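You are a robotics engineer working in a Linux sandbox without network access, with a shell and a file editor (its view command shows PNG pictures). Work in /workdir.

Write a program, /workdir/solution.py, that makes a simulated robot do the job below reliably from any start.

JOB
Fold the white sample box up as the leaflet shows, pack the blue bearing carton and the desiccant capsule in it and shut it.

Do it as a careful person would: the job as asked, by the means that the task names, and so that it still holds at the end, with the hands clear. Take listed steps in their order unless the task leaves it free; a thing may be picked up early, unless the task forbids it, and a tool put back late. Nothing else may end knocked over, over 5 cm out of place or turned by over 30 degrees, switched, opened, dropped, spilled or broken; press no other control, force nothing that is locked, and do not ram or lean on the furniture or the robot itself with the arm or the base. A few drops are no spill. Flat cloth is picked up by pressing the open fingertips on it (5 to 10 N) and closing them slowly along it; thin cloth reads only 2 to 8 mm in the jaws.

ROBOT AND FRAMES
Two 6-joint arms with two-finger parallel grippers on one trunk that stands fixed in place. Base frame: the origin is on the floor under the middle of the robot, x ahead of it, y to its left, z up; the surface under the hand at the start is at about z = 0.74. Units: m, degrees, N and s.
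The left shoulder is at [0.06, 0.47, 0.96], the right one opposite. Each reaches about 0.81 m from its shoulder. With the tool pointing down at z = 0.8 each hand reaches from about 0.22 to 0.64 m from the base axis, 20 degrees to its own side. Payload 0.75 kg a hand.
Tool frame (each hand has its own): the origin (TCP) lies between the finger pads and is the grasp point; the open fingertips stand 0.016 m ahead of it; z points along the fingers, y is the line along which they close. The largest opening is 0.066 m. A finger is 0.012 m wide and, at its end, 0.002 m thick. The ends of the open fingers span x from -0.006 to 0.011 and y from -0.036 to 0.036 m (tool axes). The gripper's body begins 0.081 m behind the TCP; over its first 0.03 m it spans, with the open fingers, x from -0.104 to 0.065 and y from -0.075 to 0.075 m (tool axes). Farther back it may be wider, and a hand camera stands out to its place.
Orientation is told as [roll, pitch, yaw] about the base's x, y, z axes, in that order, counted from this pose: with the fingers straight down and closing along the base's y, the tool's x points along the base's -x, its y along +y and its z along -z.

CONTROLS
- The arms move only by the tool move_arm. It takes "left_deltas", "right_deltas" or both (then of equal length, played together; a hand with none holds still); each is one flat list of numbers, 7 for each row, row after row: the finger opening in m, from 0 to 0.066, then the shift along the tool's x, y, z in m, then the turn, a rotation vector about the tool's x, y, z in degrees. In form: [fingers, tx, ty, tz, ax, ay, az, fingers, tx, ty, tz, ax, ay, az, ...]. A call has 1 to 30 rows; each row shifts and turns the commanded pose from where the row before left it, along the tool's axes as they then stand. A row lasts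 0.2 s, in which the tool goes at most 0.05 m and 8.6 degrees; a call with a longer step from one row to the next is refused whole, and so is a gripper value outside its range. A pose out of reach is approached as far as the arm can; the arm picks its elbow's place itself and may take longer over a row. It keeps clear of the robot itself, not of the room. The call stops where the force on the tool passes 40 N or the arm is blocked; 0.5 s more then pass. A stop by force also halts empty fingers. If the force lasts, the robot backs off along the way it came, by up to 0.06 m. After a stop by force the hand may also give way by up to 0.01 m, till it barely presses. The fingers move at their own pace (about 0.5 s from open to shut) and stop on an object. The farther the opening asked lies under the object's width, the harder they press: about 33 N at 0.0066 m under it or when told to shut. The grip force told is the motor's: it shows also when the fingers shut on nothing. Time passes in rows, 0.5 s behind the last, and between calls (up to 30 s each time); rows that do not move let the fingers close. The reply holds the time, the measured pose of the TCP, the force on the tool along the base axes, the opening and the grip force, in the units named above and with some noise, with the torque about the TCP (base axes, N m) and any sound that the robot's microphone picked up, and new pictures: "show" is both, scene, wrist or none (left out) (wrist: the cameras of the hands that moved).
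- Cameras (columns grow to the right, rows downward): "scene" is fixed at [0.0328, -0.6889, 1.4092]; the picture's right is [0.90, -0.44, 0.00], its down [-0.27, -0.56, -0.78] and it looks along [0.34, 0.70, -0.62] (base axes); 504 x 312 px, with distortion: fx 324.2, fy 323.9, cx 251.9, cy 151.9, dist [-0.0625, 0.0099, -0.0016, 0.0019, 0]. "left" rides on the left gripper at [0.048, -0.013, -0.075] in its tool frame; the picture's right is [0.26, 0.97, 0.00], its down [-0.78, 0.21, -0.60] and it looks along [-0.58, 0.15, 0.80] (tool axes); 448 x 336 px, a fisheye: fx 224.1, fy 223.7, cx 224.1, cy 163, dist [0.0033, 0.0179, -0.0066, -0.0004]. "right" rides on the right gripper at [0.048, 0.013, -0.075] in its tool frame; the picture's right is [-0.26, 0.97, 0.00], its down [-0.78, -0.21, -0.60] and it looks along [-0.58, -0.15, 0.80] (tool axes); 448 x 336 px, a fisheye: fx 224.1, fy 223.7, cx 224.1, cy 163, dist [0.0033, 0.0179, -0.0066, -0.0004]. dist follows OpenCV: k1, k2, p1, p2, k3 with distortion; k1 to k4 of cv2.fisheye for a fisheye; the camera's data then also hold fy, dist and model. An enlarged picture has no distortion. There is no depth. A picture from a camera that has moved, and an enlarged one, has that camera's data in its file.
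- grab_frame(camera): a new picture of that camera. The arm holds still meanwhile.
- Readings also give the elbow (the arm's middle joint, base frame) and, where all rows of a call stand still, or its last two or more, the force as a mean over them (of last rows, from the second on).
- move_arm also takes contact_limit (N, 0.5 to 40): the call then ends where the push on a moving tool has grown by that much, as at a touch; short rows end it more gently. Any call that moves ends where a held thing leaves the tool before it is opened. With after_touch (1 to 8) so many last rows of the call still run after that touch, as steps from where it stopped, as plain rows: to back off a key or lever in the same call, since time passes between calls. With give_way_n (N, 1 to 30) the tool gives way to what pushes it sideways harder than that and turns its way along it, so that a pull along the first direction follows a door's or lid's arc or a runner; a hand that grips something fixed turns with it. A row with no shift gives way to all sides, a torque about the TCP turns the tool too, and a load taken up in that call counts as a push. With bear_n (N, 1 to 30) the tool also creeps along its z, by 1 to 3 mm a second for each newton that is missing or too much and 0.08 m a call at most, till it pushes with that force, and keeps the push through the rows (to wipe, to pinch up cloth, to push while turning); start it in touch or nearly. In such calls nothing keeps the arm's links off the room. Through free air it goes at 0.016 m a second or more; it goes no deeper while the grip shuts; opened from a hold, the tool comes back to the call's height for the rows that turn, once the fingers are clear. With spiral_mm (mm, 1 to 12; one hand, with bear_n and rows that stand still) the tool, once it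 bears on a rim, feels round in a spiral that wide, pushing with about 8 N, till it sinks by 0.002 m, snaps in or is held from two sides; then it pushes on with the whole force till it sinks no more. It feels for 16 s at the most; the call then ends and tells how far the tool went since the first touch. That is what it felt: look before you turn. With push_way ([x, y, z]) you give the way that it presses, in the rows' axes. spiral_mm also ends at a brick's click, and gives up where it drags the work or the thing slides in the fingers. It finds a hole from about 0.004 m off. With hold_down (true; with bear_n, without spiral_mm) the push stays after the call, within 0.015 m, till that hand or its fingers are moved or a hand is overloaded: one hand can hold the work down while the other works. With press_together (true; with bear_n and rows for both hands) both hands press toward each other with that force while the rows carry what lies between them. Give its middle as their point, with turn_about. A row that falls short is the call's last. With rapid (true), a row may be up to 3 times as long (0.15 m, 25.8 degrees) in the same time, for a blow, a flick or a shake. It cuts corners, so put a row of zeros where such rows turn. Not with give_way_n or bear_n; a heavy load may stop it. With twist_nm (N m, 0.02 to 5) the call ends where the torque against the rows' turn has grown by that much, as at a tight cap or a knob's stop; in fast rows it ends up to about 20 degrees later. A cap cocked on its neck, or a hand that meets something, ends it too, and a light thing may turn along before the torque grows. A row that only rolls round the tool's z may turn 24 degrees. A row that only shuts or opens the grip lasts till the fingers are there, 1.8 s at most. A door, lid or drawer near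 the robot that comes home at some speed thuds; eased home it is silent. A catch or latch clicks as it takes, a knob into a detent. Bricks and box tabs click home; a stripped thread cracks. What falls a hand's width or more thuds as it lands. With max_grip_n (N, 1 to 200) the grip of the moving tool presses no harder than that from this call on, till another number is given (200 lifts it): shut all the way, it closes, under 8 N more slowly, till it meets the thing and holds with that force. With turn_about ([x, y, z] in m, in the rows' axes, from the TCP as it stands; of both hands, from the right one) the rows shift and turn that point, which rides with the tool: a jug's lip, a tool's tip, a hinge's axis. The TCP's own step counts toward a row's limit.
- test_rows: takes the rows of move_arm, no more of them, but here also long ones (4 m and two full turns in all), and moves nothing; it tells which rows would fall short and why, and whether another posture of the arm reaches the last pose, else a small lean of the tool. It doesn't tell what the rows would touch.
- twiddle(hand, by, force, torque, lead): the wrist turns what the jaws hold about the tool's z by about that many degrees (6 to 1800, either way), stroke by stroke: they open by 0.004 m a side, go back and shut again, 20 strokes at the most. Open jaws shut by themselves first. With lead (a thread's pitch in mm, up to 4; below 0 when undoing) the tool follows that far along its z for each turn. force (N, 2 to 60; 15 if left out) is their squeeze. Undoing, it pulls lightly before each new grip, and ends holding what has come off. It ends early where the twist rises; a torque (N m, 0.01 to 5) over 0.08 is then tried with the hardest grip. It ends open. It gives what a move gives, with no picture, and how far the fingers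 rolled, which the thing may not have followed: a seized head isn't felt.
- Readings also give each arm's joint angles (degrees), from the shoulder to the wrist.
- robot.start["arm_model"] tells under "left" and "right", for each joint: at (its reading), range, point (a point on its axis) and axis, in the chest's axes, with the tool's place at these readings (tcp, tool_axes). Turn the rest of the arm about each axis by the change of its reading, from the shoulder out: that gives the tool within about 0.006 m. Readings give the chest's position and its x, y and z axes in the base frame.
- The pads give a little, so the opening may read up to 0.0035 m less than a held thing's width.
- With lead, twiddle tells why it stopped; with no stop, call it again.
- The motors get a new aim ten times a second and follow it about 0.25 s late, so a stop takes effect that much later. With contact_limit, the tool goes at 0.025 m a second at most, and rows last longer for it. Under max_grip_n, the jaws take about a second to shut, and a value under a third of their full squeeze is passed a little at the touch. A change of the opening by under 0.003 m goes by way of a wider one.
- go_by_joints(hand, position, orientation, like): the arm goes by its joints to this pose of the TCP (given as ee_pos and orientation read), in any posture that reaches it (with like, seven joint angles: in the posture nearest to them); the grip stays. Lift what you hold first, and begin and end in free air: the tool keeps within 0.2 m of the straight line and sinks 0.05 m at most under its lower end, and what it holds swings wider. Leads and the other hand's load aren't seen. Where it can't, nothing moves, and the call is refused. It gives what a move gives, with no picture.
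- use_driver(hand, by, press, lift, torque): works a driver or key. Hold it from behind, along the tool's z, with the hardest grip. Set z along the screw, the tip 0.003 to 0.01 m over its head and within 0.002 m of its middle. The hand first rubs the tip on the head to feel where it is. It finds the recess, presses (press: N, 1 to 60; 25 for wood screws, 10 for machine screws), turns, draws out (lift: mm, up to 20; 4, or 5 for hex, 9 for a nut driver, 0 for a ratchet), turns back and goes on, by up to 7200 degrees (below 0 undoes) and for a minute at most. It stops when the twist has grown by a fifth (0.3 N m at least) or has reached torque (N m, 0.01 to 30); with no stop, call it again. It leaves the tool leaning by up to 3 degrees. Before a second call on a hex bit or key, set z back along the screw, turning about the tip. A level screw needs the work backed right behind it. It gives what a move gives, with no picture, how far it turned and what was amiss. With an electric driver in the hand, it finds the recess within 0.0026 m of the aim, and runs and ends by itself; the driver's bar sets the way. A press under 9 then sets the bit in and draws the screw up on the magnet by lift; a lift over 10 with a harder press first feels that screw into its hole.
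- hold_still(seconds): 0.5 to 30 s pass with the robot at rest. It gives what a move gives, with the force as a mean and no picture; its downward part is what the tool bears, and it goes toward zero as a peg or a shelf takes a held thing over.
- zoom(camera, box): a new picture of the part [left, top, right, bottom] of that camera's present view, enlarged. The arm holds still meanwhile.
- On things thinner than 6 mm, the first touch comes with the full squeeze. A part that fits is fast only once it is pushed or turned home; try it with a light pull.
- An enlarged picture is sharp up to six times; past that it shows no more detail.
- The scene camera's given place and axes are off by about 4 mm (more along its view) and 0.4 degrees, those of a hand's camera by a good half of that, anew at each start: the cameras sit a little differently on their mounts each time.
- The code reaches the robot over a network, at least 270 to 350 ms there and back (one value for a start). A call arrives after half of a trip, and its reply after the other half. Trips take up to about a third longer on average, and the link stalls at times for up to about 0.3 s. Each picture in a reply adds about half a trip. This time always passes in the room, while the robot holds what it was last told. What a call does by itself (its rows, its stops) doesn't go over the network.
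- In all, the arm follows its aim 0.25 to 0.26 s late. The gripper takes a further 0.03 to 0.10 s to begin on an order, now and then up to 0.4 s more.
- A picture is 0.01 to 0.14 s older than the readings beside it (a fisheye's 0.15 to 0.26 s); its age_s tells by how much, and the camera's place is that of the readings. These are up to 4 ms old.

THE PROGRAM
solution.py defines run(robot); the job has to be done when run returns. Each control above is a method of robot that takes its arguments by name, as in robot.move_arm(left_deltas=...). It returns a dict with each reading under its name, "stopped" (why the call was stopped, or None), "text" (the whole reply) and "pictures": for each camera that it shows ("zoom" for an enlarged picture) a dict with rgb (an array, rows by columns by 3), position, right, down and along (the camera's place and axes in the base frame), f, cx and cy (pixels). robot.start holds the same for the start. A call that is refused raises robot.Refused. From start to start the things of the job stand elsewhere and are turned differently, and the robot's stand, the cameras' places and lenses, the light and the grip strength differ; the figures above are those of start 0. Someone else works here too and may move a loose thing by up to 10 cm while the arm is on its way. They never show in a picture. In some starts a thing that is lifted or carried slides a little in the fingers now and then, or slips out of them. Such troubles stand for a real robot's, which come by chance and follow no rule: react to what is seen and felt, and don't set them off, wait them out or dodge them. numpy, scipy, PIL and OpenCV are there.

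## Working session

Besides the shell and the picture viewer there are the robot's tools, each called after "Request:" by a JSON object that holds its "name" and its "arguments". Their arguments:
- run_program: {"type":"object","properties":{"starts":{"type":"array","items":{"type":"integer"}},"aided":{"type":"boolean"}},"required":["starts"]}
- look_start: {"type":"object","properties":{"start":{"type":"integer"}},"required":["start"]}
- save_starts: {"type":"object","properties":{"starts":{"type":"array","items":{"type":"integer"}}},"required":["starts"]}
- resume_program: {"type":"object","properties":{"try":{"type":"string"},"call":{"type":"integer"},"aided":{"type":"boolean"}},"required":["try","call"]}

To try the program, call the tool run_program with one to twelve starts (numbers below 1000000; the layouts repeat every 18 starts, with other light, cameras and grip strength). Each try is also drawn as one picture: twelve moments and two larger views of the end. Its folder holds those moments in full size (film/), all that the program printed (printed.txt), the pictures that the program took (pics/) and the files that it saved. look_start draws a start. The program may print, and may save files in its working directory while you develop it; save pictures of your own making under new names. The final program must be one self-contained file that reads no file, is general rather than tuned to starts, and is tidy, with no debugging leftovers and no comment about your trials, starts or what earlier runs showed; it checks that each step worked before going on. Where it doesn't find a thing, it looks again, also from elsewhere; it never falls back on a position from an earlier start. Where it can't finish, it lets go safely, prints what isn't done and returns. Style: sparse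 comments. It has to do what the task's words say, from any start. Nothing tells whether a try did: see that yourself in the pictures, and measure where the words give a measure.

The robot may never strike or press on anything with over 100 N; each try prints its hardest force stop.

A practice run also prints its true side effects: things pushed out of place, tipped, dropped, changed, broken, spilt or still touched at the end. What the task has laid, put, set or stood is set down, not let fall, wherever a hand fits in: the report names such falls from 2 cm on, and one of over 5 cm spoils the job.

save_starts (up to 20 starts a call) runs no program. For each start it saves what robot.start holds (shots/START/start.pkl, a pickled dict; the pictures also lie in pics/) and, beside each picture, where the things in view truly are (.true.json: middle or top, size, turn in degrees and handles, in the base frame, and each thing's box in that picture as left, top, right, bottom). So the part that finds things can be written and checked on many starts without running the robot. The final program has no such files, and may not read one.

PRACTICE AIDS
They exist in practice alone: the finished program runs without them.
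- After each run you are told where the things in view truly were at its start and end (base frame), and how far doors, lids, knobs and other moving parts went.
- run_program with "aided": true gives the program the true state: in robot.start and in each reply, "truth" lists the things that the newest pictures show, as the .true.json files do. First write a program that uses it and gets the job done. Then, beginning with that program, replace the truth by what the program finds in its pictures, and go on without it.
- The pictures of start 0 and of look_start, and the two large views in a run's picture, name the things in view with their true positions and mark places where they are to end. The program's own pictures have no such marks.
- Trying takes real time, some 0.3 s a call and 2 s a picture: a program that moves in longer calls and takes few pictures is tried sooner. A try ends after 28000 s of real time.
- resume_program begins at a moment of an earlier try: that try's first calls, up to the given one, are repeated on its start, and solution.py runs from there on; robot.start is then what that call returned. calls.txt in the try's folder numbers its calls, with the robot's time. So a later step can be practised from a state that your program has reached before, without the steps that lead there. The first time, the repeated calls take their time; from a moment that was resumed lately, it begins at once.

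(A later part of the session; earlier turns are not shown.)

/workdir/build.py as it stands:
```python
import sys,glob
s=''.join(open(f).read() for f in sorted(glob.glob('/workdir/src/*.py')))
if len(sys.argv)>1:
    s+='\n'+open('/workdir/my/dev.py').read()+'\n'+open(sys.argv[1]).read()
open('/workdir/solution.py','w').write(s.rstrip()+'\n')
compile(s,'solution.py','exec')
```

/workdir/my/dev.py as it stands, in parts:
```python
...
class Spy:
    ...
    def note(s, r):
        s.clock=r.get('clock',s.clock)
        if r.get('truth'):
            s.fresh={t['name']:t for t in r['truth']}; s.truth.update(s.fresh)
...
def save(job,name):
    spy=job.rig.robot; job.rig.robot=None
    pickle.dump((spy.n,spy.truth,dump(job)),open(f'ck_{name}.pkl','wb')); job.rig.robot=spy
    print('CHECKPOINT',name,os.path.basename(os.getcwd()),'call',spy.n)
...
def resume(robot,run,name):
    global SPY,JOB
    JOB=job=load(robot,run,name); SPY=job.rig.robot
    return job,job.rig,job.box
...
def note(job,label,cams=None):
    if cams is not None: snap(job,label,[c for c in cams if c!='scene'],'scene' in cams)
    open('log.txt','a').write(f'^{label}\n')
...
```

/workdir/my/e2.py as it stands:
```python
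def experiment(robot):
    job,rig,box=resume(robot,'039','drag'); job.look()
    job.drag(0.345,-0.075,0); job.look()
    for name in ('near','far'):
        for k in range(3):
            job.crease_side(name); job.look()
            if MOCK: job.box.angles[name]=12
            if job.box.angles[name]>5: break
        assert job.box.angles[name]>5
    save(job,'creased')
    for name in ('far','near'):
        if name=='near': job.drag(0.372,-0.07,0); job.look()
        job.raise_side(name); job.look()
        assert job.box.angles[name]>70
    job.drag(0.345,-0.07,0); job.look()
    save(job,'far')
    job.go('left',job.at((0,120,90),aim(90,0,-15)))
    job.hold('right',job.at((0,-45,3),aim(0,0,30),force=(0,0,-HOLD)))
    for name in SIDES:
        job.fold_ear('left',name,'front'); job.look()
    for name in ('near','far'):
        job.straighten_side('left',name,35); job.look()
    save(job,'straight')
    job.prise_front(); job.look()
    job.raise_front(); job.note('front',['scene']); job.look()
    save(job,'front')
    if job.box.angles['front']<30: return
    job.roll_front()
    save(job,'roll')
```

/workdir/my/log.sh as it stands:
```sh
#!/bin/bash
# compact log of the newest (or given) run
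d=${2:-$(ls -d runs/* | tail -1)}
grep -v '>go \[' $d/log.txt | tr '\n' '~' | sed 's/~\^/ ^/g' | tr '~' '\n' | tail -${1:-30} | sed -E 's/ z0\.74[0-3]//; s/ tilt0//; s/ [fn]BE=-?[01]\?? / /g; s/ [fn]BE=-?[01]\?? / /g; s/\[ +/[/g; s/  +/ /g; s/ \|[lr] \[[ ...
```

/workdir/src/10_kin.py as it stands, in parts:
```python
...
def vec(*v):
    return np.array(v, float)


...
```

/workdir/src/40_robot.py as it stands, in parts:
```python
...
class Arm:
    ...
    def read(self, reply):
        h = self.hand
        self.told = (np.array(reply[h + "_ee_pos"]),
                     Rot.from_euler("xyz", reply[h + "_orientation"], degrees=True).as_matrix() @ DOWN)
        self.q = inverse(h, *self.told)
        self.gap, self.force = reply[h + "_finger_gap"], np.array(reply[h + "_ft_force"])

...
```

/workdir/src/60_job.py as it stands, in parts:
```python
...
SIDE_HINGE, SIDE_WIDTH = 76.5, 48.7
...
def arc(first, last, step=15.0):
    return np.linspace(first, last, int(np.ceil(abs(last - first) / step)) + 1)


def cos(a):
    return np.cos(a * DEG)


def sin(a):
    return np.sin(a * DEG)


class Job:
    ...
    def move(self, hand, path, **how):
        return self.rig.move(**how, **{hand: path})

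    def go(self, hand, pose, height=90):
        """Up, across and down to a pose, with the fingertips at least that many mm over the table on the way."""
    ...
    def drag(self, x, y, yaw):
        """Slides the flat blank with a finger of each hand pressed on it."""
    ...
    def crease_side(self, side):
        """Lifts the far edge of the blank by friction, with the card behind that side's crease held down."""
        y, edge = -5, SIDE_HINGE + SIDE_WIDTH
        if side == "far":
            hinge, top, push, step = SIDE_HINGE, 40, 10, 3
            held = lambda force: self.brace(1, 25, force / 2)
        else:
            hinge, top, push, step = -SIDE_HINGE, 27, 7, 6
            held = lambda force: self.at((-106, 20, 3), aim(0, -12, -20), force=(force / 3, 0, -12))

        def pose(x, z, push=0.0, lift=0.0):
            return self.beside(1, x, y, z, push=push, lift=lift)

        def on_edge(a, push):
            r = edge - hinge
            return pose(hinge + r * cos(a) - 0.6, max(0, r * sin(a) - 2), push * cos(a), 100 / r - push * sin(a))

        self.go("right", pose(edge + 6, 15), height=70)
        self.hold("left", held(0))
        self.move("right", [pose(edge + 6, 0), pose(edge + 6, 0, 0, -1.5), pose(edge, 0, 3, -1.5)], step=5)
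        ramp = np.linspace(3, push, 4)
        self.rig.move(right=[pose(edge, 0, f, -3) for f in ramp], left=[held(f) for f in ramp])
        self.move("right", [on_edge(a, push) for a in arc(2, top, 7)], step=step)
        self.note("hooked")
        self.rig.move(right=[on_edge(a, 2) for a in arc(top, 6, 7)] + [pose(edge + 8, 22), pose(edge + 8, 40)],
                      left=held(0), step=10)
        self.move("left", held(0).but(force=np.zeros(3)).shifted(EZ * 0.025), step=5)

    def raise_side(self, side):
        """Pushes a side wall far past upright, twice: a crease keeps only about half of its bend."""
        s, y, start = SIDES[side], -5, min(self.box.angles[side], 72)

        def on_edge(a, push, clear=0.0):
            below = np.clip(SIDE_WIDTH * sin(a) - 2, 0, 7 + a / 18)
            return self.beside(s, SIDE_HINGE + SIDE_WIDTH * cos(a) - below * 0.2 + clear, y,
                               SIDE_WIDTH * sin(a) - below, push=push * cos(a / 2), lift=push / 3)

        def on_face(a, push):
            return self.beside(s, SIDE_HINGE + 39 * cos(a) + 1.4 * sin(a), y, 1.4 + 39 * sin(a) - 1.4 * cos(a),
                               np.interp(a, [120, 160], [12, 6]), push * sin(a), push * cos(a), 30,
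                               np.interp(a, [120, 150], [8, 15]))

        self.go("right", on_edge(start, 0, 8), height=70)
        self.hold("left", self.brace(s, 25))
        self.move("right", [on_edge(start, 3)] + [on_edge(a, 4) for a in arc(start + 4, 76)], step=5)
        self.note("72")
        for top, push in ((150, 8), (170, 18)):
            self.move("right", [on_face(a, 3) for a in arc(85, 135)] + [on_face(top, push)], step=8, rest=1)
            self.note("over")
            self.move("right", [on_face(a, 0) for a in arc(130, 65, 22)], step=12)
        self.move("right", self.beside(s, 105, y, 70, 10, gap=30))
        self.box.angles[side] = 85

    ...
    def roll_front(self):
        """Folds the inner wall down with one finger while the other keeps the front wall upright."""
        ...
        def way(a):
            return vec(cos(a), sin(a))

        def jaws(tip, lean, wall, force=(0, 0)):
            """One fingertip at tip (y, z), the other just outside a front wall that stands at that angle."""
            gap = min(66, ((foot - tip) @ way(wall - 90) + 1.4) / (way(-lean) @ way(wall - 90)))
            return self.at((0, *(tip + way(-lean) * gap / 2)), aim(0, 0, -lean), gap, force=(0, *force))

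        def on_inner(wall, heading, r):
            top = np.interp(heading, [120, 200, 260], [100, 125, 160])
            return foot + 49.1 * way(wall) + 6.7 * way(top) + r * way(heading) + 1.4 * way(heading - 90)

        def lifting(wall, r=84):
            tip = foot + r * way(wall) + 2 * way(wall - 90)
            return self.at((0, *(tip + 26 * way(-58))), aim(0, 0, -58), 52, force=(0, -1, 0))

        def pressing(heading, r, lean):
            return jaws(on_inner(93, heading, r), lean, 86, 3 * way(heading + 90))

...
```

Request:
{"name": "resume_program", "arguments": {"try": "039_start3", "call": 36, "aided": true}}

```text
start 3: the program ran to its end; ended at 200 s after 44 calls; force stops 1, the hardest at 42 N; side effects: sample box is still touched; sample box right side is still touched; picture: runs/058_start3/film.png
truly, at the start (base frame, m): white sample box middle [0.365, -0.04, 0.741], turned -171.0 degrees; blue bearing carton middle [0.42, 0.308, 0.75], turned -102.0 degrees; white sample box inside top [0.365, -0.042, 0.743], turned -171.0 degrees; desiccant capsule middle [0.245, 0.352, 0.75], turned 86.0 degrees; white sample box right side middle [0.265, -0.056, 0.741], turned to -0.0 degrees (shut 90.0, open 0.0); white sample box front wall middle [0.347, 0.065, 0.741], turned to -0.0 degrees (shut 90.0, open 0.0); white sample box left side middle [0.464, -0.023, 0.741], turned to -0.0 degrees (shut 90.0, open 0.0); white sample box wall top middle [0.343, 0.092, 0.741], turned to -0.0 degrees (shut 90.0, open 0.0); white sample box back wall middle [0.382, -0.145, 0.741], turned to -0.0 degrees (shut 90.0, open 0.0); white sample box right front ear middle [0.247, 0.05, 0.741], turned to -0.0 degrees (shut 90.0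, open 0.0); white sample box right back ear middle [0.282, -0.161, 0.741], turned to 0.0 degrees (shut 90.0, open 0.0); white sample box inner wall middle [0.338, 0.12, 0.741], turned to 0.0 degrees (shut 90.0, open 0.0); white sample box left front ear middle [0.447, 0.083, 0.741], turned to -0.0 degrees (shut 90.0, open 0.0); white sample box left back ear middle [0.482, -0.128, 0.741], turned to 0.0 degrees (shut 90.0, open 0.0); white sample box lid middle [0.399, -0.244, 0.741], turned to 0.0 degrees (shut 90.0, open 0.0); white sample box right lid wing middle [0.309, -0.262, 0.741], turned to 0.0 degrees (shut 90.0, open 0.0)
truly, at the end (base frame, m): white sample box middle [0.369, -0.067, 0.741], turned 180.0 degrees; blue bearing carton middle [0.42, 0.308, 0.75], turned -102.0 degrees; white sample box inside top [0.369, -0.069, 0.743], turned 180.0 degrees; white sample box right side middle [0.313, -0.067, 0.755], turned to 145.4 degrees (shut 90.0, open 0.0); white sample box left side middle [0.448, -0.068, 0.766], turned to 83.9 degrees (shut 90.0, open 0.0); white sample box front wall middle [0.369, 0.039, 0.742], turned to 0.0 degrees (shut 90.0, open 0.0); white sample box right back ear middle [0.306, -0.17, 0.765], turned to -26.3 degrees (shut 90.0, open 0.0); white sample box left front ear middle [0.465, 0.034, 0.764], turned to -35.6 degrees (shut 90.0, open 0.0); white sample box back wall middle [0.369, -0.174, 0.742], turned to 0.2 degrees (shut 90.0, open 0.0); white sample box wall top middle [0.369, 0.067, 0.742], turned to 0.9 degrees (shut 90.0, open 0.0); white sample box right front ear middle [0.306, 0.037, 0.766], turned to -26.3 degrees (shut 90.0, open 0.0); white sample box inner wall middle [0.37, 0.094, 0.742], turned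 to -0.0 degrees (shut 90.0, open 0.0); white sample box left back ear middle [0.464, -0.168, 0.764], turned to -35.6 degrees (shut 90.0, open 0.0); white sample box lid middle [0.369, -0.275, 0.742], turned to -0.2 degrees (shut 90.0, open 0.0); white sample box right lid wing middle [0.278, -0.278, 0.742], turned to 1.3 degrees (shut 90.0, open 0.0); white sample box left lid wing middle [0.46, -0.278, 0.742], turned to 0.3 degrees (shut 90.0, open 0.0)
truly, parts that move: white sample box right side turns from 90 (shut) to 0 (open) degrees: -0 at the start, -0 to 145.5 on the way, 145.4 at the end; white sample box front wall turns from 90 (shut) to 0 (open) degrees: -0 at the start, -0.1 to 2.8 on the way, 0 at the end; white sample box left side turns from 90 (shut) to 0 (open) degrees: -0 at the start, -0 to 150 on the way, 83.9 at the end; white sample box wall top turns from 90 (shut) to 0 (open) degrees: -0 at the start, -0 to 1.1 on the way, 0.9 at the end; white sample box back wall turns from 90 (shut) to 0 (open) degrees: -0 at the start, -0.1 to 7.2 on the way, 0.2 at the end; white sample box right front ear turns from 90 (shut) to 0 (open) degrees: -0 at the start, -26.4 to 0.4 on the way, -26.3 at the end; white sample box right back ear turns from 90 (shut) to 0 (open) degrees: 0 at the start, -26.4 to 0.2 on the way, -26.3 at the end; white sample box inner wall turns from 90 (shut) to 0 (open) degrees: 0 at the start, 0 to 0 on the way, -0 at the end
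CHECKPOINT creased 058_start3 call 58
move:579 < move:633 < _mv:954 < raise_side:727 < experiment:984 < run:922 Trouble('stopped in row 15 (right hand): the force on the tool passed its limit at 42 N (the readings are from after the stop); the commanded pose is now the measured one')
```

```bash
cd /workdir; my/log.sh 90 | cut -c1-180 | sed 's/^side>//' | grep -v -e '^drag' -e '>hold' | awk '/\^|stopped|^roll/'; grep -i -o '.\{30\}click.\{40\}' runs/058_start3/text.txt
```

```text
crease_side [48] .339 -0.080 z0.773 -1.2 tilt25 F=3 T=1 B=7 L=3 far=8 near=25 nW=2 |r*[71 -8 95] e[1 -3 2] g66 F[22 9 1] ^hooked
crease_side [56] .342 -0.077 -4.0 T=1 far=32 near=6 nW=1 |r*[82 -13 30] e[2 -8 -3] g66 F[27 8 -0] ^hooked
raise_side [62] .338 -0.072 -4.6 T=1 far=80 near=6 nW=1 |r*[51 -4 40] e[-2 1 1] g66 F[16 10 -3] ^72
raise_side [63] .338 -0.072 -4.6 T=1 far=141 fFE=-12 fBE=-12 near=6 nW=1 |r*[30 -5 30] e[1 0 6] g31 F[13 8 8] ^over
raise_side [65] .338 -0.072 -4.6 T=1 far=150 fFE=-36 fBE=-36 near=6 nW=1 |r*[27 -7 24] e[4 -1 13] g30 F[9 5 29] ^over
raise_side [77] .369 -0.068 0.0 far=84 fFE=-36 fBE=-36 near=75 nW=1 |r*[-49 -1 45] e[4 4 6] g66 F[-10 -6 4] ^72
raise_side [78] .369 -0.068 0.0 far=84 fFE=-36 fBE=-36 near=142 nFE=-13 nBE=-13 nW=1 |r*[-27 -6 27] e[2 -1 3] g31 F[-4 3 16] ^over
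raise_side [80] .369 -0.067 0.0 far=84 fFE=-36 fBE=-36 near=146 nFE=-26 nBE=-26 nW=1 |r*[-25 -7 25] e[-2 -2 14] g30 F[1 2 4] stopped in row 15 (right hand): the force on the tool p
```

```bash
cd /workdir; python3 - <<'E'
s=open('src/60_job.py').read()
s=s.replace("((150, 8), (170, 18))","((150, 8), (163, 14))").replace("SIDE_HINGE + 39 * cos(a) + 1.4 * sin(a), y, 1.4 + 39 * sin(a)","SIDE_HINGE + 41 * cos(a) + 1.4 * sin(a), y, 1.4 + 41 * sin(a)").replace("-SIDE_HINGE, 27, 7, 6","-SIDE_HINGE, 31, 7, 6")
open('src/60_job.py','w').write(s)
s=open('my/e2.py').read()
a=s.index("    job.drag(0.345,-0.075"); b=s.index("    for name in ('far','near')")
s=s[:a].replace("'039','drag'","'058','creased'")+s[b:]
open('my/e2.py','w').write(s)
E
python3 build.py my/e2.py;  LIM=8 LX=.60 python3 my/mock.py 3 | grep -v CHECK
```

```text
  ! _mv:954<go:643<raise_side:722 plate=7(r:rail w:plate)
  ! _mv:954<roll_front:823 box=-11(l:root+ b:inner)
clock 175
```

Request:
{"name": "resume_program", "arguments": {"try": "058_start3", "call": 58, "aided": true}}

```text
start 3: the program ran to its end; ended at 199 s after 22 calls; force stops 1, the hardest at 40 N; side effects: sample box is still touched; sample box right side is still touched; picture: runs/059_start3/film.png
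truly, at the start (base frame, m): white sample box middle [0.365, -0.04, 0.741], turned -171.0 degrees; blue bearing carton middle [0.42, 0.308, 0.75], turned -102.0 degrees; white sample box inside top [0.365, -0.042, 0.743], turned -171.0 degrees; desiccant capsule middle [0.245, 0.352, 0.75], turned 86.0 degrees; white sample box right side middle [0.265, -0.056, 0.741], turned to -0.0 degrees (shut 90.0, open 0.0); white sample box front wall middle [0.347, 0.065, 0.741], turned to -0.0 degrees (shut 90.0, open 0.0); white sample box left side middle [0.464, -0.023, 0.741], turned to -0.0 degrees (shut 90.0, open 0.0); white sample box wall top middle [0.343, 0.092, 0.741], turned to -0.0 degrees (shut 90.0, open 0.0); white sample box back wall middle [0.382, -0.145, 0.741], turned to -0.0 degrees (shut 90.0, open 0.0); white sample box right front ear middle [0.247, 0.05, 0.741], turned to -0.0 degrees (shut 90.0, open 0.0); white sample box right back ear middle [0.282, -0.161, 0.741], turned to 0.0 degrees (shut 90.0, open 0.0); white sample box inner wall middle [0.338, 0.12, 0.741], turned to 0.0 degrees (shut 90.0, open 0.0); white sample box left front ear middle [0.447, 0.083, 0.741], turned to -0.0 degrees (shut 90.0, open 0.0); white sample box left back ear middle [0.482, -0.128, 0.741], turned to 0.0 degrees (shut 90.0, open 0.0); white sample box lid middle [0.399, -0.244, 0.741], turned to 0.0 degrees (shut 90.0, open 0.0); white sample box right lid wing middle [0.309, -0.262, 0.741], turned to 0.0 degrees (shut 90.0, open 0.0)
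truly, at the end (base frame, m): white sample box middle [0.369, -0.068, 0.741], turned 180.0 degrees; blue bearing carton middle [0.42, 0.308, 0.75], turned -102.0 degrees; white sample box inside top [0.369, -0.069, 0.743], turned 180.0 degrees; white sample box right side middle [0.313, -0.067, 0.755], turned to 147.6 degrees (shut 90.0, open 0.0); white sample box left side middle [0.449, -0.068, 0.766], turned to 81.3 degrees (shut 90.0, open 0.0); white sample box front wall middle [0.369, 0.039, 0.742], turned to 0.1 degrees (shut 90.0, open 0.0); white sample box right back ear middle [0.305, -0.169, 0.767], turned to -33.6 degrees (shut 90.0, open 0.0); white sample box left front ear middle [0.458, 0.038, 0.764], turned to -18.3 degrees (shut 90.0, open 0.0); white sample box back wall middle [0.369, -0.174, 0.742], turned to 0.1 degrees (shut 90.0, open 0.0); white sample box wall top middle [0.369, 0.067, 0.742], turned to 1.0 degrees (shut 90.0, open 0.0); white sample box right front ear middle [0.304, 0.035, 0.768], turned to -33.6 degrees (shut 90.0, open 0.0); white sample box inner wall middle [0.369, 0.094, 0.742], turned to -0.0 degrees (shut 90.0, open 0.0); white sample box left back ear middle [0.457, -0.172, 0.764], turned to -18.3 degrees (shut 90.0, open 0.0); white sample box lid middle [0.369, -0.275, 0.742], turned to -0.2 degrees (shut 90.0, open 0.0); white sample box right lid wing middle [0.278, -0.278, 0.742], turned to 1.3 degrees (shut 90.0, open 0.0); white sample box lid flap middle [0.369, -0.371, 0.742], turned to 0.0 degrees (shut 90.0, open 0.0)
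truly, parts that move: white sample box right side turns from 90 (shut) to 0 (open) degrees: -0 at the start, -0 to 147.8 on the way, 147.6 at the end; white sample box front wall turns from 90 (shut) to 0 (open) degrees: -0 at the start, -0.1 to 2.8 on the way, 0.1 at the end; white sample box left side turns from 90 (shut) to 0 (open) degrees: -0 at the start, -0 to 146.8 on the way, 81.3 at the end; white sample box wall top turns from 90 (shut) to 0 (open) degrees: -0 at the start, -0 to 1.1 on the way, 1 at the end; white sample box back wall turns from 90 (shut) to 0 (open) degrees: -0 at the start, -0.1 to 7.2 on the way, 0.1 at the end; white sample box right front ear turns from 90 (shut) to 0 (open) degrees: -0 at the start, -34.3 to 0.4 on the way, -33.6 at the end; white sample box right back ear turns from 90 (shut) to 0 (open) degrees: 0 at the start, -34.2 to 0.2 on the way, -33.6 at the end; white sample box inner wall turns from 90 (shut) to 0 (open) degrees: 0 at the start, 0 to 0 on the way, -0 at the end
move:579 < move:633 < _mv:954 < raise_side:727 < experiment:976 < run:922 Trouble('stopped in row 14 (right hand): the force on the tool passed its limit at 40 N (the readings are from after the stop); the commanded pose is now the measured one')
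```

```bash
cd /workdir; my/log.sh 90 | cut -c1-190 | sed 's/^side>//' | grep -v -e '^drag' -e '>hold' | awk '/\^|stopped|^roll|^straig/'; grep -i -o '.\{30\}click.\{40\}' runs/059_start3/text.txt
```

```text
raise_side [62] .339 -0.071 -4.5 T=1 far=79 near=6 nW=1 |r*[52 -4 40] e[-2 1 0] g66 F[17 12 -4] ^72
raise_side [63] .338 -0.071 -4.5 T=1 far=142 fFE=-13 fBE=-13 near=6 nW=1 |r*[29 -5 31] e[2 -0 6] g31 F[14 9 7] ^over
raise_side [65] .338 -0.071 -4.6 T=1 far=147 fFE=-26 fBE=-26 near=6 nW=1 |r*[26 -6 27] e[3 -1 11] g32 F[13 7 18] ^over
raise_side [77] .368 -0.068 0.0 T=1 far=81 fFE=-18 fBE=-18 near=72 nW=1 |r*[-51 -2 43] e[2 3 4] g66 F[-9 -5 3] ^72
raise_side [78] .368 -0.068 0.0 T=1 far=81 fFE=-18 fBE=-18 near=144 nFE=-18 nBE=-18 nW=1 |r*[-22 -8 28] e[5 -2 3] g31 F[-4 1 19] ^over
raise_side [80] .369 -0.068 0.0 T=1 far=81 fFE=-18 fBE=-18 near=148 nFE=-34 nBE=-34 nW=1 |r*[-21 -8 26] e[2 -3 9] g33 F[-2 -3 4] stopped in row 14 (right hand): the force on the tool passed 
```

```bash
cd /workdir; python3 - <<'E'
s=open('src/60_job.py').read()
s=s.replace("""            self.move("right", [on_face(a, 3) for a in arc(85, 135)] + [on_face(top, push)], step=8, rest=1)
""","""            press = [on_face(135 + (top - 135) * t, 3 + (push - 3) * t) for t in np.linspace(0, 1, int(push * 0.7))[1:]]
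            self.move("right", [on_face(a, 3) for a in arc(85, 135)] + press, step=8, rest=1)
""").replace("((150, 8), (163, 14))","((150, 8), (160, 13))")
open('src/60_job.py','w').write(s)
E
python3 build.py my/e2.py
```

```text
(no output)
```

Request:
{"name": "resume_program", "arguments": {"try": "058_start3", "call": 58, "aided": true}}

```text
start 3: the program ran to its end; ended at 308 s after 60 calls; force stops 0; side effects: sample box is still touched; sample box front is still touched; picture: runs/060_start3/film.png
truly, at the start (base frame, m): white sample box middle [0.365, -0.04, 0.741], turned -171.0 degrees; blue bearing carton middle [0.42, 0.308, 0.75], turned -102.0 degrees; white sample box inside top [0.365, -0.042, 0.743], turned -171.0 degrees; desiccant capsule middle [0.245, 0.352, 0.75], turned 86.0 degrees; white sample box right side middle [0.265, -0.056, 0.741], turned to -0.0 degrees (shut 90.0, open 0.0); white sample box front wall middle [0.347, 0.065, 0.741], turned to -0.0 degrees (shut 90.0, open 0.0); white sample box left side middle [0.464, -0.023, 0.741], turned to -0.0 degrees (shut 90.0, open 0.0); white sample box wall top middle [0.343, 0.092, 0.741], turned to -0.0 degrees (shut 90.0, open 0.0); white sample box back wall middle [0.382, -0.145, 0.741], turned to -0.0 degrees (shut 90.0, open 0.0); white sample box right front ear middle [0.247, 0.05, 0.741], turned to -0.0 degrees (shut 90.0, open 0.0); white sample box right back ear middle [0.282, -0.161, 0.741], turned to 0.0 degrees (shut 90.0, open 0.0); white sample box inner wall middle [0.338, 0.12, 0.741], turned to 0.0 degrees (shut 90.0, open 0.0); white sample box left front ear middle [0.447, 0.083, 0.741], turned to -0.0 degrees (shut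 90.0, open 0.0); white sample box left back ear middle [0.482, -0.128, 0.741], turned to 0.0 degrees (shut 90.0, open 0.0); white sample box lid middle [0.399, -0.244, 0.741], turned to 0.0 degrees (shut 90.0, open 0.0); white sample box right lid wing middle [0.309, -0.262, 0.741], turned to 0.0 degrees (shut 90.0, open 0.0)
truly, at the end (base frame, m): white sample box middle [0.35, -0.072, 0.741], turned 179.0 degrees; blue bearing carton middle [0.42, 0.308, 0.75], turned -102.0 degrees; white sample box inside top [0.35, -0.074, 0.743], turned 179.0 degrees; white sample box wall top middle [0.352, 0.028, 0.791], turned to 23.1 degrees (shut 90.0, open 0.0); white sample box front wall middle [0.351, 0.019, 0.764], turned to 68.4 degrees (shut 90.0, open 0.0); white sample box inner wall middle [0.351, 0.022, 0.818], turned to 10.8 degrees (shut 90.0, open 0.0); white sample box left front ear middle [0.402, 0.008, 0.77], turned to 85.5 degrees (shut 90.0, open 0.0); white sample box back wall middle [0.348, -0.178, 0.742], turned to 0.3 degrees (shut 90.0, open 0.0); white sample box right front ear middle [0.301, 0.007, 0.769], turned to 89.6 degrees (shut 90.0, open 0.0); white sample box right side middle [0.271, -0.071, 0.766], turned to 84.1 degrees (shut 90.0, open 0.0); white sample box left side middle [0.43, -0.073, 0.766], turned to 82.6 degrees (shut 90.0, open 0.0); white sample box left back ear middle [0.441, -0.176, 0.764], turned to -29.1 degrees (shut 90.0, open 0.0); white sample box right back ear middle [0.254, -0.171, 0.764], turned to -34.4 degrees (shut 90.0, open 0.0); white sample box lid middle [0.346, -0.279, 0.742], turned to -0.3 degrees (shut 90.0, open 0.0); white sample box left lid wing middle [0.437, -0.284, 0.742], turned to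 0.3 degrees (shut 90.0, open 0.0); white sample box right lid wing middle [0.255, -0.281, 0.742], turned to 1.2 degrees (shut 90.0, open 0.0)
truly, parts that move: white sample box right side turns from 90 (shut) to 0 (open) degrees: -0 at the start, -0 to 156.1 on the way, 84.1 at the end; white sample box front wall turns from 90 (shut) to 0 (open) degrees: -0 at the start, -0.1 to 91.7 on the way, 68.4 at the end; white sample box left side turns from 90 (shut) to 0 (open) degrees: -0 at the start, -0 to 149.9 on the way, 82.6 at the end; white sample box wall top turns from 90 (shut) to 0 (open) degrees: -0 at the start, -0 to 48.1 on the way, 23.1 at the end; white sample box back wall turns from 90 (shut) to 0 (open) degrees: -0 at the start, -0.1 to 0.3 on the way, 0.3 at the end; white sample box right front ear turns from 90 (shut) to 0 (open) degrees: -0 at the start, -58.5 to 171 on the way, 89.6 at the end; white sample box right back ear turns from 90 (shut) to 0 (open) degrees: 0 at the start, -58.5 to 0.2 on the way, -34.4 at the end; white sample box inner wall turns from 90 (shut) to 0 (open) degrees: 0 at the start, 0 to 29 on the way, 10.8 at the end
CHECKPOINT far 060_start3 call 88
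CHECKPOINT straight 060_start3 call 103
CHECKPOINT front 060_start3 call 112
move:579 < move:633 < _mv:955 < roll_front:829 < experiment:992 < run:923 Trouble('stopped in row 4 (left hand): the held thing left the tool; the commanded pose is now the measured one')
```

```bash
cd /workdir; my/log.sh 90 | cut -c1-190 | sed 's/^side>//' | grep -v -e '^drag' -e '>hold' | awk '/\^|stopped|^roll|^straig/'; grep -i -o '.\{30\}click.\{40\}' runs/060_start3/text.txt
```

```text
raise_side [62] .338 -0.071 -4.5 T=1 far=80 near=6 nW=1 |r*[51 -4 39] e[-3 1 -0] g66 F[17 12 -4] ^72
raise_side [63] .338 -0.071 -4.5 T=1 far=143 fFE=-17 fBE=-17 near=6 nW=1 |r*[28 -4 31] e[1 1 6] g31 F[14 8 8] ^over
raise_side [65] .338 -0.071 -4.6 T=1 far=150 fFE=-38 fBE=-38 near=6 nW=1 |r*[25 -7 25] e[2 -1 7] g31 F[14 7 15] ^over
raise_side [77] .368 -0.068 0.0 T=1 far=84 fFE=-30 fBE=-30 near=71 nW=1 |r*[-51 -1 44] e[2 4 4] g66 F[-9 -6 3] ^72
raise_side [78] .368 -0.068 0.0 T=1 far=84 fFE=-30 fBE=-30 near=144 nFE=-19 nBE=-19 nW=1 |r*[-22 -7 28] e[5 -1 3] g30 F[-4 3 17] ^over
raise_side [80] .368 -0.068 0.0 T=1 far=84 fFE=-30 fBE=-30 near=156 nFE=-58 nBE=-58 nW=1 |r*[-20 -8 20] e[4 -3 2] g31 F[-10 -4 21] ^over
fold_ear [93] .348 -0.072 -1.1 T=1 far=80 fFE=163 fBE=-29 near=84 nFE=-34 nBE=-34 nW=1 |l*[45 44 28] e[3 0 -0] g40 F[-11 13 2] ^ear over
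fold_ear [96] .348 -0.072 -1.1 T=1 far=80 fFE=84 fBE=-29 near=82 nFE=171 nBE=-34 nW=1 |l*[-46 40 27] e[-5 -3 -1] g40 F[-6 13 3] ^ear over
straighten_side [99] .348 -0.072 -1.1 far=80 fFE=84 fBE=-29 near=92 nFE=90 nBE=-34 nW=1 |l*[-53 37 34] e[6 2 -0] g46 F[-10 14 4] 
straighten_side [100] .349 -0.072 -1.1 far=80 fFE=84 fBE=-29 near=85 nFE=90 nBE=-34 nW=1 |l*[-64 36 79] e[0 1 -6] g45 F[0 -0 -8] 
straighten_side [102] .349 -0.072 -1.1 far=92 fFE=84 fBE=-29 near=85 nFE=90 nBE=-34 nW=1 |l*[55 35 26] e[-4 -1 -9] g46 F[22 -20 -10] 
straighten_side [103] .349 -0.072 -1.1 far=85 fFE=84 fBE=-29 near=85 nFE=90 nBE=-34 nW=1 |l*[64 36 79] e[-1 1 -6] g45 F[1 -1 -8] 
prise_front [106] .349 -0.072 -1.1 F=16 T=21 I=29 far=85 fFE=84 fBE=-29 near=85 nFE=90 nBE=-34 nW=1 |l*[-2 119 54] e[-2 -8 4] g66 F[-8 14 3] ^prised
raise_front [109] .349 -0.072 -1.1 F=10 T=10 I=14 far=85 fFE=84 fBE=-29 near=85 nFE=90 nBE=-34 nW=1 |l*[2 134 47] e[2 -2 0] g66 F[-1 3 -10] ^under
raise_front [110] .349 -0.072 -1.1 F=91 T=14 I=15 far=84 fFE=95 fBE=-29 near=85 nFE=96 nBE=-34 nW=1 |l*[4 59 91] e[4 1 3] g66 F[-7 13 6] ^90
raise_front [111] .349 -0.072 -1.1 F=44 T=8 I=12 far=84 fFE=85 fBE=-29 near=85 nFE=90 nBE=-34 nW=1 |l*[1 188 87] e[1 -1 -0] g66 F[8 -7 -8] ^front
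roll_front [114] .350 -0.072 -1.1 F=82 T=9 I=13 far=83 fFE=88 fBE=-29 near=85 nFE=90 nBE=-34 nW=1 |l*[2 98 64] e[2 1 1] g52 F[-7 7 6] 
roll_front [115] .350 -0.072 -1.1 F=92 T=45 I=29 far=83 fFE=102 fBE=-29 near=84 nFE=106 nBE=-34 nW=1 |l*[4 66 50] e[4 5 -3] g59 F[-8 11 5] ^pressed
roll_front [116] .350 -0.072 -1.1 F=92 T=48 I=26 far=83 fFE=103 fBE=-29 near=84 nFE=107 nBE=-34 nW=1 |l*[5 55 46] e[5 6 -0] g63 F[-8 14 13] ^hooked
roll_front [118] .350 -0.072 -1.1 F=70 T=23 I=11 far=83 fFE=86 fBE=-29 near=84 nFE=90 nBE=-34 nW=1 |l*[6 65 33] e[6 8 -9] g59 F[7 -9 -2] stopped in row 4 (left hand): the held thing left the
```

```bash
cd /workdir; python3 - <<'E'
s=open('src/60_job.py').read()
a=s.index("        def pressing(heading")
s=s[:a]+'''        def pressing(heading, r, lean, wall):
            force = 150 / r * way(heading + 90) * (1, 1.3) if heading < 200 else vec(-2, 150 / r * cos(heading) - 1)
            return jaws(on_inner(wall, heading, r), lean, min(wall, 87) if heading < 230 else wall, force)

        self.go("left", lifting(28, 130), height=40)
        self.move("left", [lifting(a) for a in arc(42, 90)], step=10)
        self.move("left", [pressing(130, 36, 55, 92), pressing(150, 42, 42, 92), pressing(165, 45, 32, 92)], step=6, turn=4)
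        self.note("pressed")
        for stage in ((176, 39, 28, 88), (188, 32, 22, 86), (203, 28, 14, 86), (220, 28, 8, 87), (240, 31, 3, 89),
                      (258, 36, 0, 90), (272, 38, 0, 90)):
            self.move("left", pressing(*stage), step=3, turn=3)
            self.note(f"r{stage[0]}", ["left"] if stage[0] > 200 else None)
'''
open('src/60_job.py','w').write(s)
E
cat > my/e3.py <<'E'
def experiment(robot):
    job,rig,box=resume(robot,'060','front'); job.look()
    job.roll_front()
    save(job,'roll')
E
python3 build.py my/e3.py;  LIM=8 LX=.60 python3 my/mock.py 3 | grep -v CHECK
```

```text
  ! _mv:948<roll_front:818 box=-7(l:root+ b:inner)
  ! _mv:948<roll_front:822 box=1(l:root+ b:inner)
  ! _mv:948<roll_front:822 box=7(l:root+ b:inner)
clock 18
```

Request:
{"name": "resume_program", "arguments": {"try": "060_start3", "call": 112, "aided": true}}

```text
start 3: the program ran to its end; ended at 307 s after 6 calls; force stops 0; side effects: sample box is still touched; sample box front is still touched; sample box inner is still touched; picture: runs/061_start3/film.png
truly, at the start (base frame, m): white sample box middle [0.365, -0.04, 0.741], turned -171.0 degrees; blue bearing carton middle [0.42, 0.308, 0.75], turned -102.0 degrees; white sample box inside top [0.365, -0.042, 0.743], turned -171.0 degrees; desiccant capsule middle [0.245, 0.352, 0.75], turned 86.0 degrees; white sample box right side middle [0.265, -0.056, 0.741], turned to -0.0 degrees (shut 90.0, open 0.0); white sample box front wall middle [0.347, 0.065, 0.741], turned to -0.0 degrees (shut 90.0, open 0.0); white sample box left side middle [0.464, -0.023, 0.741], turned to -0.0 degrees (shut 90.0, open 0.0); white sample box wall top middle [0.343, 0.092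, 0.741], turned to -0.0 degrees (shut 90.0, open 0.0); white sample box back wall middle [0.382, -0.145, 0.741], turned to -0.0 degrees (shut 90.0, open 0.0); white sample box right front ear middle [0.247, 0.05, 0.741], turned to -0.0 degrees (shut 90.0, open 0.0); white sample box right back ear middle [0.282, -0.161, 0.741], turned to 0.0 degrees (shut 90.0, open 0.0); white sample box inner wall middle [0.338, 0.12, 0.741], turned to 0.0 degrees (shut 90.0, open 0.0); white sample box left front ear middle [0.447, 0.083, 0.741], turned to -0.0 degrees (shut 90.0, open 0.0); white sample box left back ear middle [0.482, -0.128, 0.741], turned to 0.0 degrees (shut 90.0, open 0.0); white sample box lid middle [0.399, -0.244, 0.741], turned to 0.0 degrees (shut 90.0, open 0.0); white sample box right lid wing middle [0.309, -0.262, 0.741], turned to 0.0 degrees (shut 90.0, open 0.0)
truly, at the end (base frame, m): white sample box middle [0.35, -0.072, 0.741], turned 179.0 degrees; blue bearing carton middle [0.42, 0.308, 0.75], turned -102.0 degrees; white sample box inside top [0.35, -0.073, 0.743], turned 179.0 degrees; desiccant capsule middle [0.245, 0.352, 0.75], turned 86.0 degrees; white sample box wall top middle [0.351, 0.007, 0.792], turned to 72.5 degrees (shut 90.0, open 0.0); white sample box inner wall middle [0.35, -0.018, 0.783], turned to 41.8 degrees (shut 90.0, open 0.0); white sample box front wall middle [0.351, 0.01, 0.766], turned to 89.3 degrees (shut 90.0, open 0.0); white sample box left front ear middle [0.399, 0.004, 0.767], turned to 92.8 degrees (shut 90.0, open 0.0); white sample box back wall middle [0.348, -0.178, 0.742], turned to 0.3 degrees (shut 90.0, open 0.0); white sample box right front ear middle [0.302, 0.006, 0.767], turned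 to 92.8 degrees (shut 90.0, open 0.0); white sample box left side middle [0.427, -0.073, 0.766], turned to 87.1 degrees (shut 90.0, open 0.0); white sample box right side middle [0.272, -0.07, 0.766], turned to 87.1 degrees (shut 90.0, open 0.0); white sample box left back ear middle [0.439, -0.175, 0.765], turned to -29.1 degrees (shut 90.0, open 0.0); white sample box right back ear middle [0.255, -0.171, 0.765], turned to -34.4 degrees (shut 90.0, open 0.0); white sample box lid middle [0.346, -0.279, 0.742], turned to -0.3 degrees (shut 90.0, open 0.0); white sample box left lid wing middle [0.437, -0.284, 0.742], turned to 0.3 degrees (shut 90.0, open 0.0)
truly, parts that move: white sample box right side turns from 90 (shut) to 0 (open) degrees: -0 at the start, -0 to 156.1 on the way, 87.1 at the end; white sample box front wall turns from 90 (shut) to 0 (open) degrees: -0 at the start, -0.1 to 91.6 on the way, 89.3 at the end; white sample box left side turns from 90 (shut) to 0 (open) degrees: -0 at the start, -0 to 149.9 on the way, 87.1 at the end; white sample box wall top turns from 90 (shut) to 0 (open) degrees: -0 at the start, -0 to 72.5 on the way, 72.5 at the end; white sample box back wall turns from 90 (shut) to 0 (open) degrees: -0 at the start, -0.1 to 0.3 on the way, 0.3 at the end; white sample box right front ear turns from 90 (shut) to 0 (open) degrees: -0 at the start, -58.5 to 171 on the way, 92.8 at the end; white sample box right back ear turns from 90 (shut) to 0 (open) degrees: 0 at the start, -58.5 to 0.2 on the way, -34.4 at the end; white sample box inner wall turns from 90 (shut) to 0 (open) degrees: 0 at the start, 0 to 42.8 on the way, 41.8 at the end
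move:579 < move:633 < _mv:948 < roll_front:822 < experiment:968 < run:916 Trouble('stopped in row 3 (left hand): the held thing left the tool; the commanded pose is now the measured one')
```

```bash
cd /workdir; my/log.sh 90 | cut -c1-190 | sed -E 's/ [fn]BE=-?[0-9]+\??//g; s/ [fn]W=1\??//g' | awk '/\^|stopped|^roll|^straig/'; grep -i -o '.\{0,30\}click.\{0,40\}' runs/061_start3/text.txt
```

```text
roll_front [114] .350 -0.072 -1.1 F=82 T=9 I=13 far=83 fFE=88 near=85 nFE=90 |l*[2 99 64] e[2 2 0] g52 F[-6 9 4] 
roll_front [115] .350 -0.072 -1.1 F=92 T=48 I=29 far=83 fFE=102 near=84 nFE=106 |l*[2 66 48] e[2 6 -5] g60 F[-6 11 5] ^pressed
roll_front [116] .350 -0.072 -1.1 F=85 T=64 I=30 far=84 fFE=91 near=84 nFE=90 |l*[2 68 44] e[2 5 -5] g50 F[-6 7 5] ^r176
roll_front [117] .350 -0.072 -1.1 F=84 T=67 I=37 far=85 fFE=89 near=85 nFE=89 |l*[2 71 43] e[2 3 -3] g40 F[-5 5 6] ^r188
roll_front [118] .350 -0.072 -1.1 F=89 T=72 I=43 far=87 fFE=92 near=87 nFE=92 |l*[2 71 39] e[2 1 -4] g35 F[9 -11 -1] stopped in row 3 (left hand): the held thing left th
```

```bash
cd /workdir; tail -3 runs/061_start3/log.txt | sed 's/.*|l/|l/' | cut -c1-200; grep -e '^---' -e 'left_gripper_f' -e 'left_finger' runs/061_start3/text.txt | tr '\n' ' '; tail -4 runs/061_start3/text.txt | cut -c1-300
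```

```text
|l*[ 2 71 43] e[ 2 3 -3] g40 F[-5 5 6] |r [ -1 -45  3] e[1 1 0] g0 F[-4 -3 25] 
^r188
|l*[ 2 71 39] e[ 2 1 -4] g35 F[ 9 -11 -1] |r [ -2 -44  3] e[0 2 0] g0 F[-3 -3 3] stopped in row 3 (left hand): the held thing left the tool; the commanded pose is now the measured one
--- 113 left_finger_gap: 0.052 left_gripper_force: 0.2 --- 114 left_finger_gap: 0.0519 left_gripper_force: 0.0 --- 115 left_finger_gap: 0.0604 left_gripper_force: 0.1 --- 116 left_finger_gap: 0.0502 left_gripper_force: 1.3 --- 117 left_finger_gap: 0.0399 left_gripper_force: 2.8 --- 118 left_finger_gap: 0.0348 left_gripper_force: 1.2 left joints allow a turn about the tool's z of: [210.0, -130.0]
chest position: [-0.0001, -0.0, 0.9599]
chest axes: [[1.0, 0.0, 0.0002], [0.0, 1.0, 0.0], [-0.0002, 0.0, 1.0]]
stopped in row 3 (left hand): the held thing left the tool; the commanded pose is now the measured one
```

```bash
cd /workdir && ls && wc -l src/*.py my/*.py
```

```text
build.py
my
pics
runs
shots
solution.py
src
start0
  105 src/10_kin.py
  107 src/20_model.py
  225 src/30_cam.py
   33 src/35_hand.py
  127 src/40_robot.py
  226 src/60_job.py
   39 my/boxm.py
   21 my/cal.py
   27 my/cal2.py
  140 my/dev.py
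   13 my/e1.py
   21 my/e2.py
    4 my/e3.py
   58 my/fit0.py
   19 my/geo.py
   24 my/hys.py
   17 my/hys2.py
   41 my/kin.py
   15 my/leaf.py
   12 my/lib.py
   97 my/mock.py
   14 my/mont.py
  135 my/old_rock.py
    5 my/t.py
   12 my/tab.py
   15 my/tab2.py
   20 my/v.py
 1572 total
```

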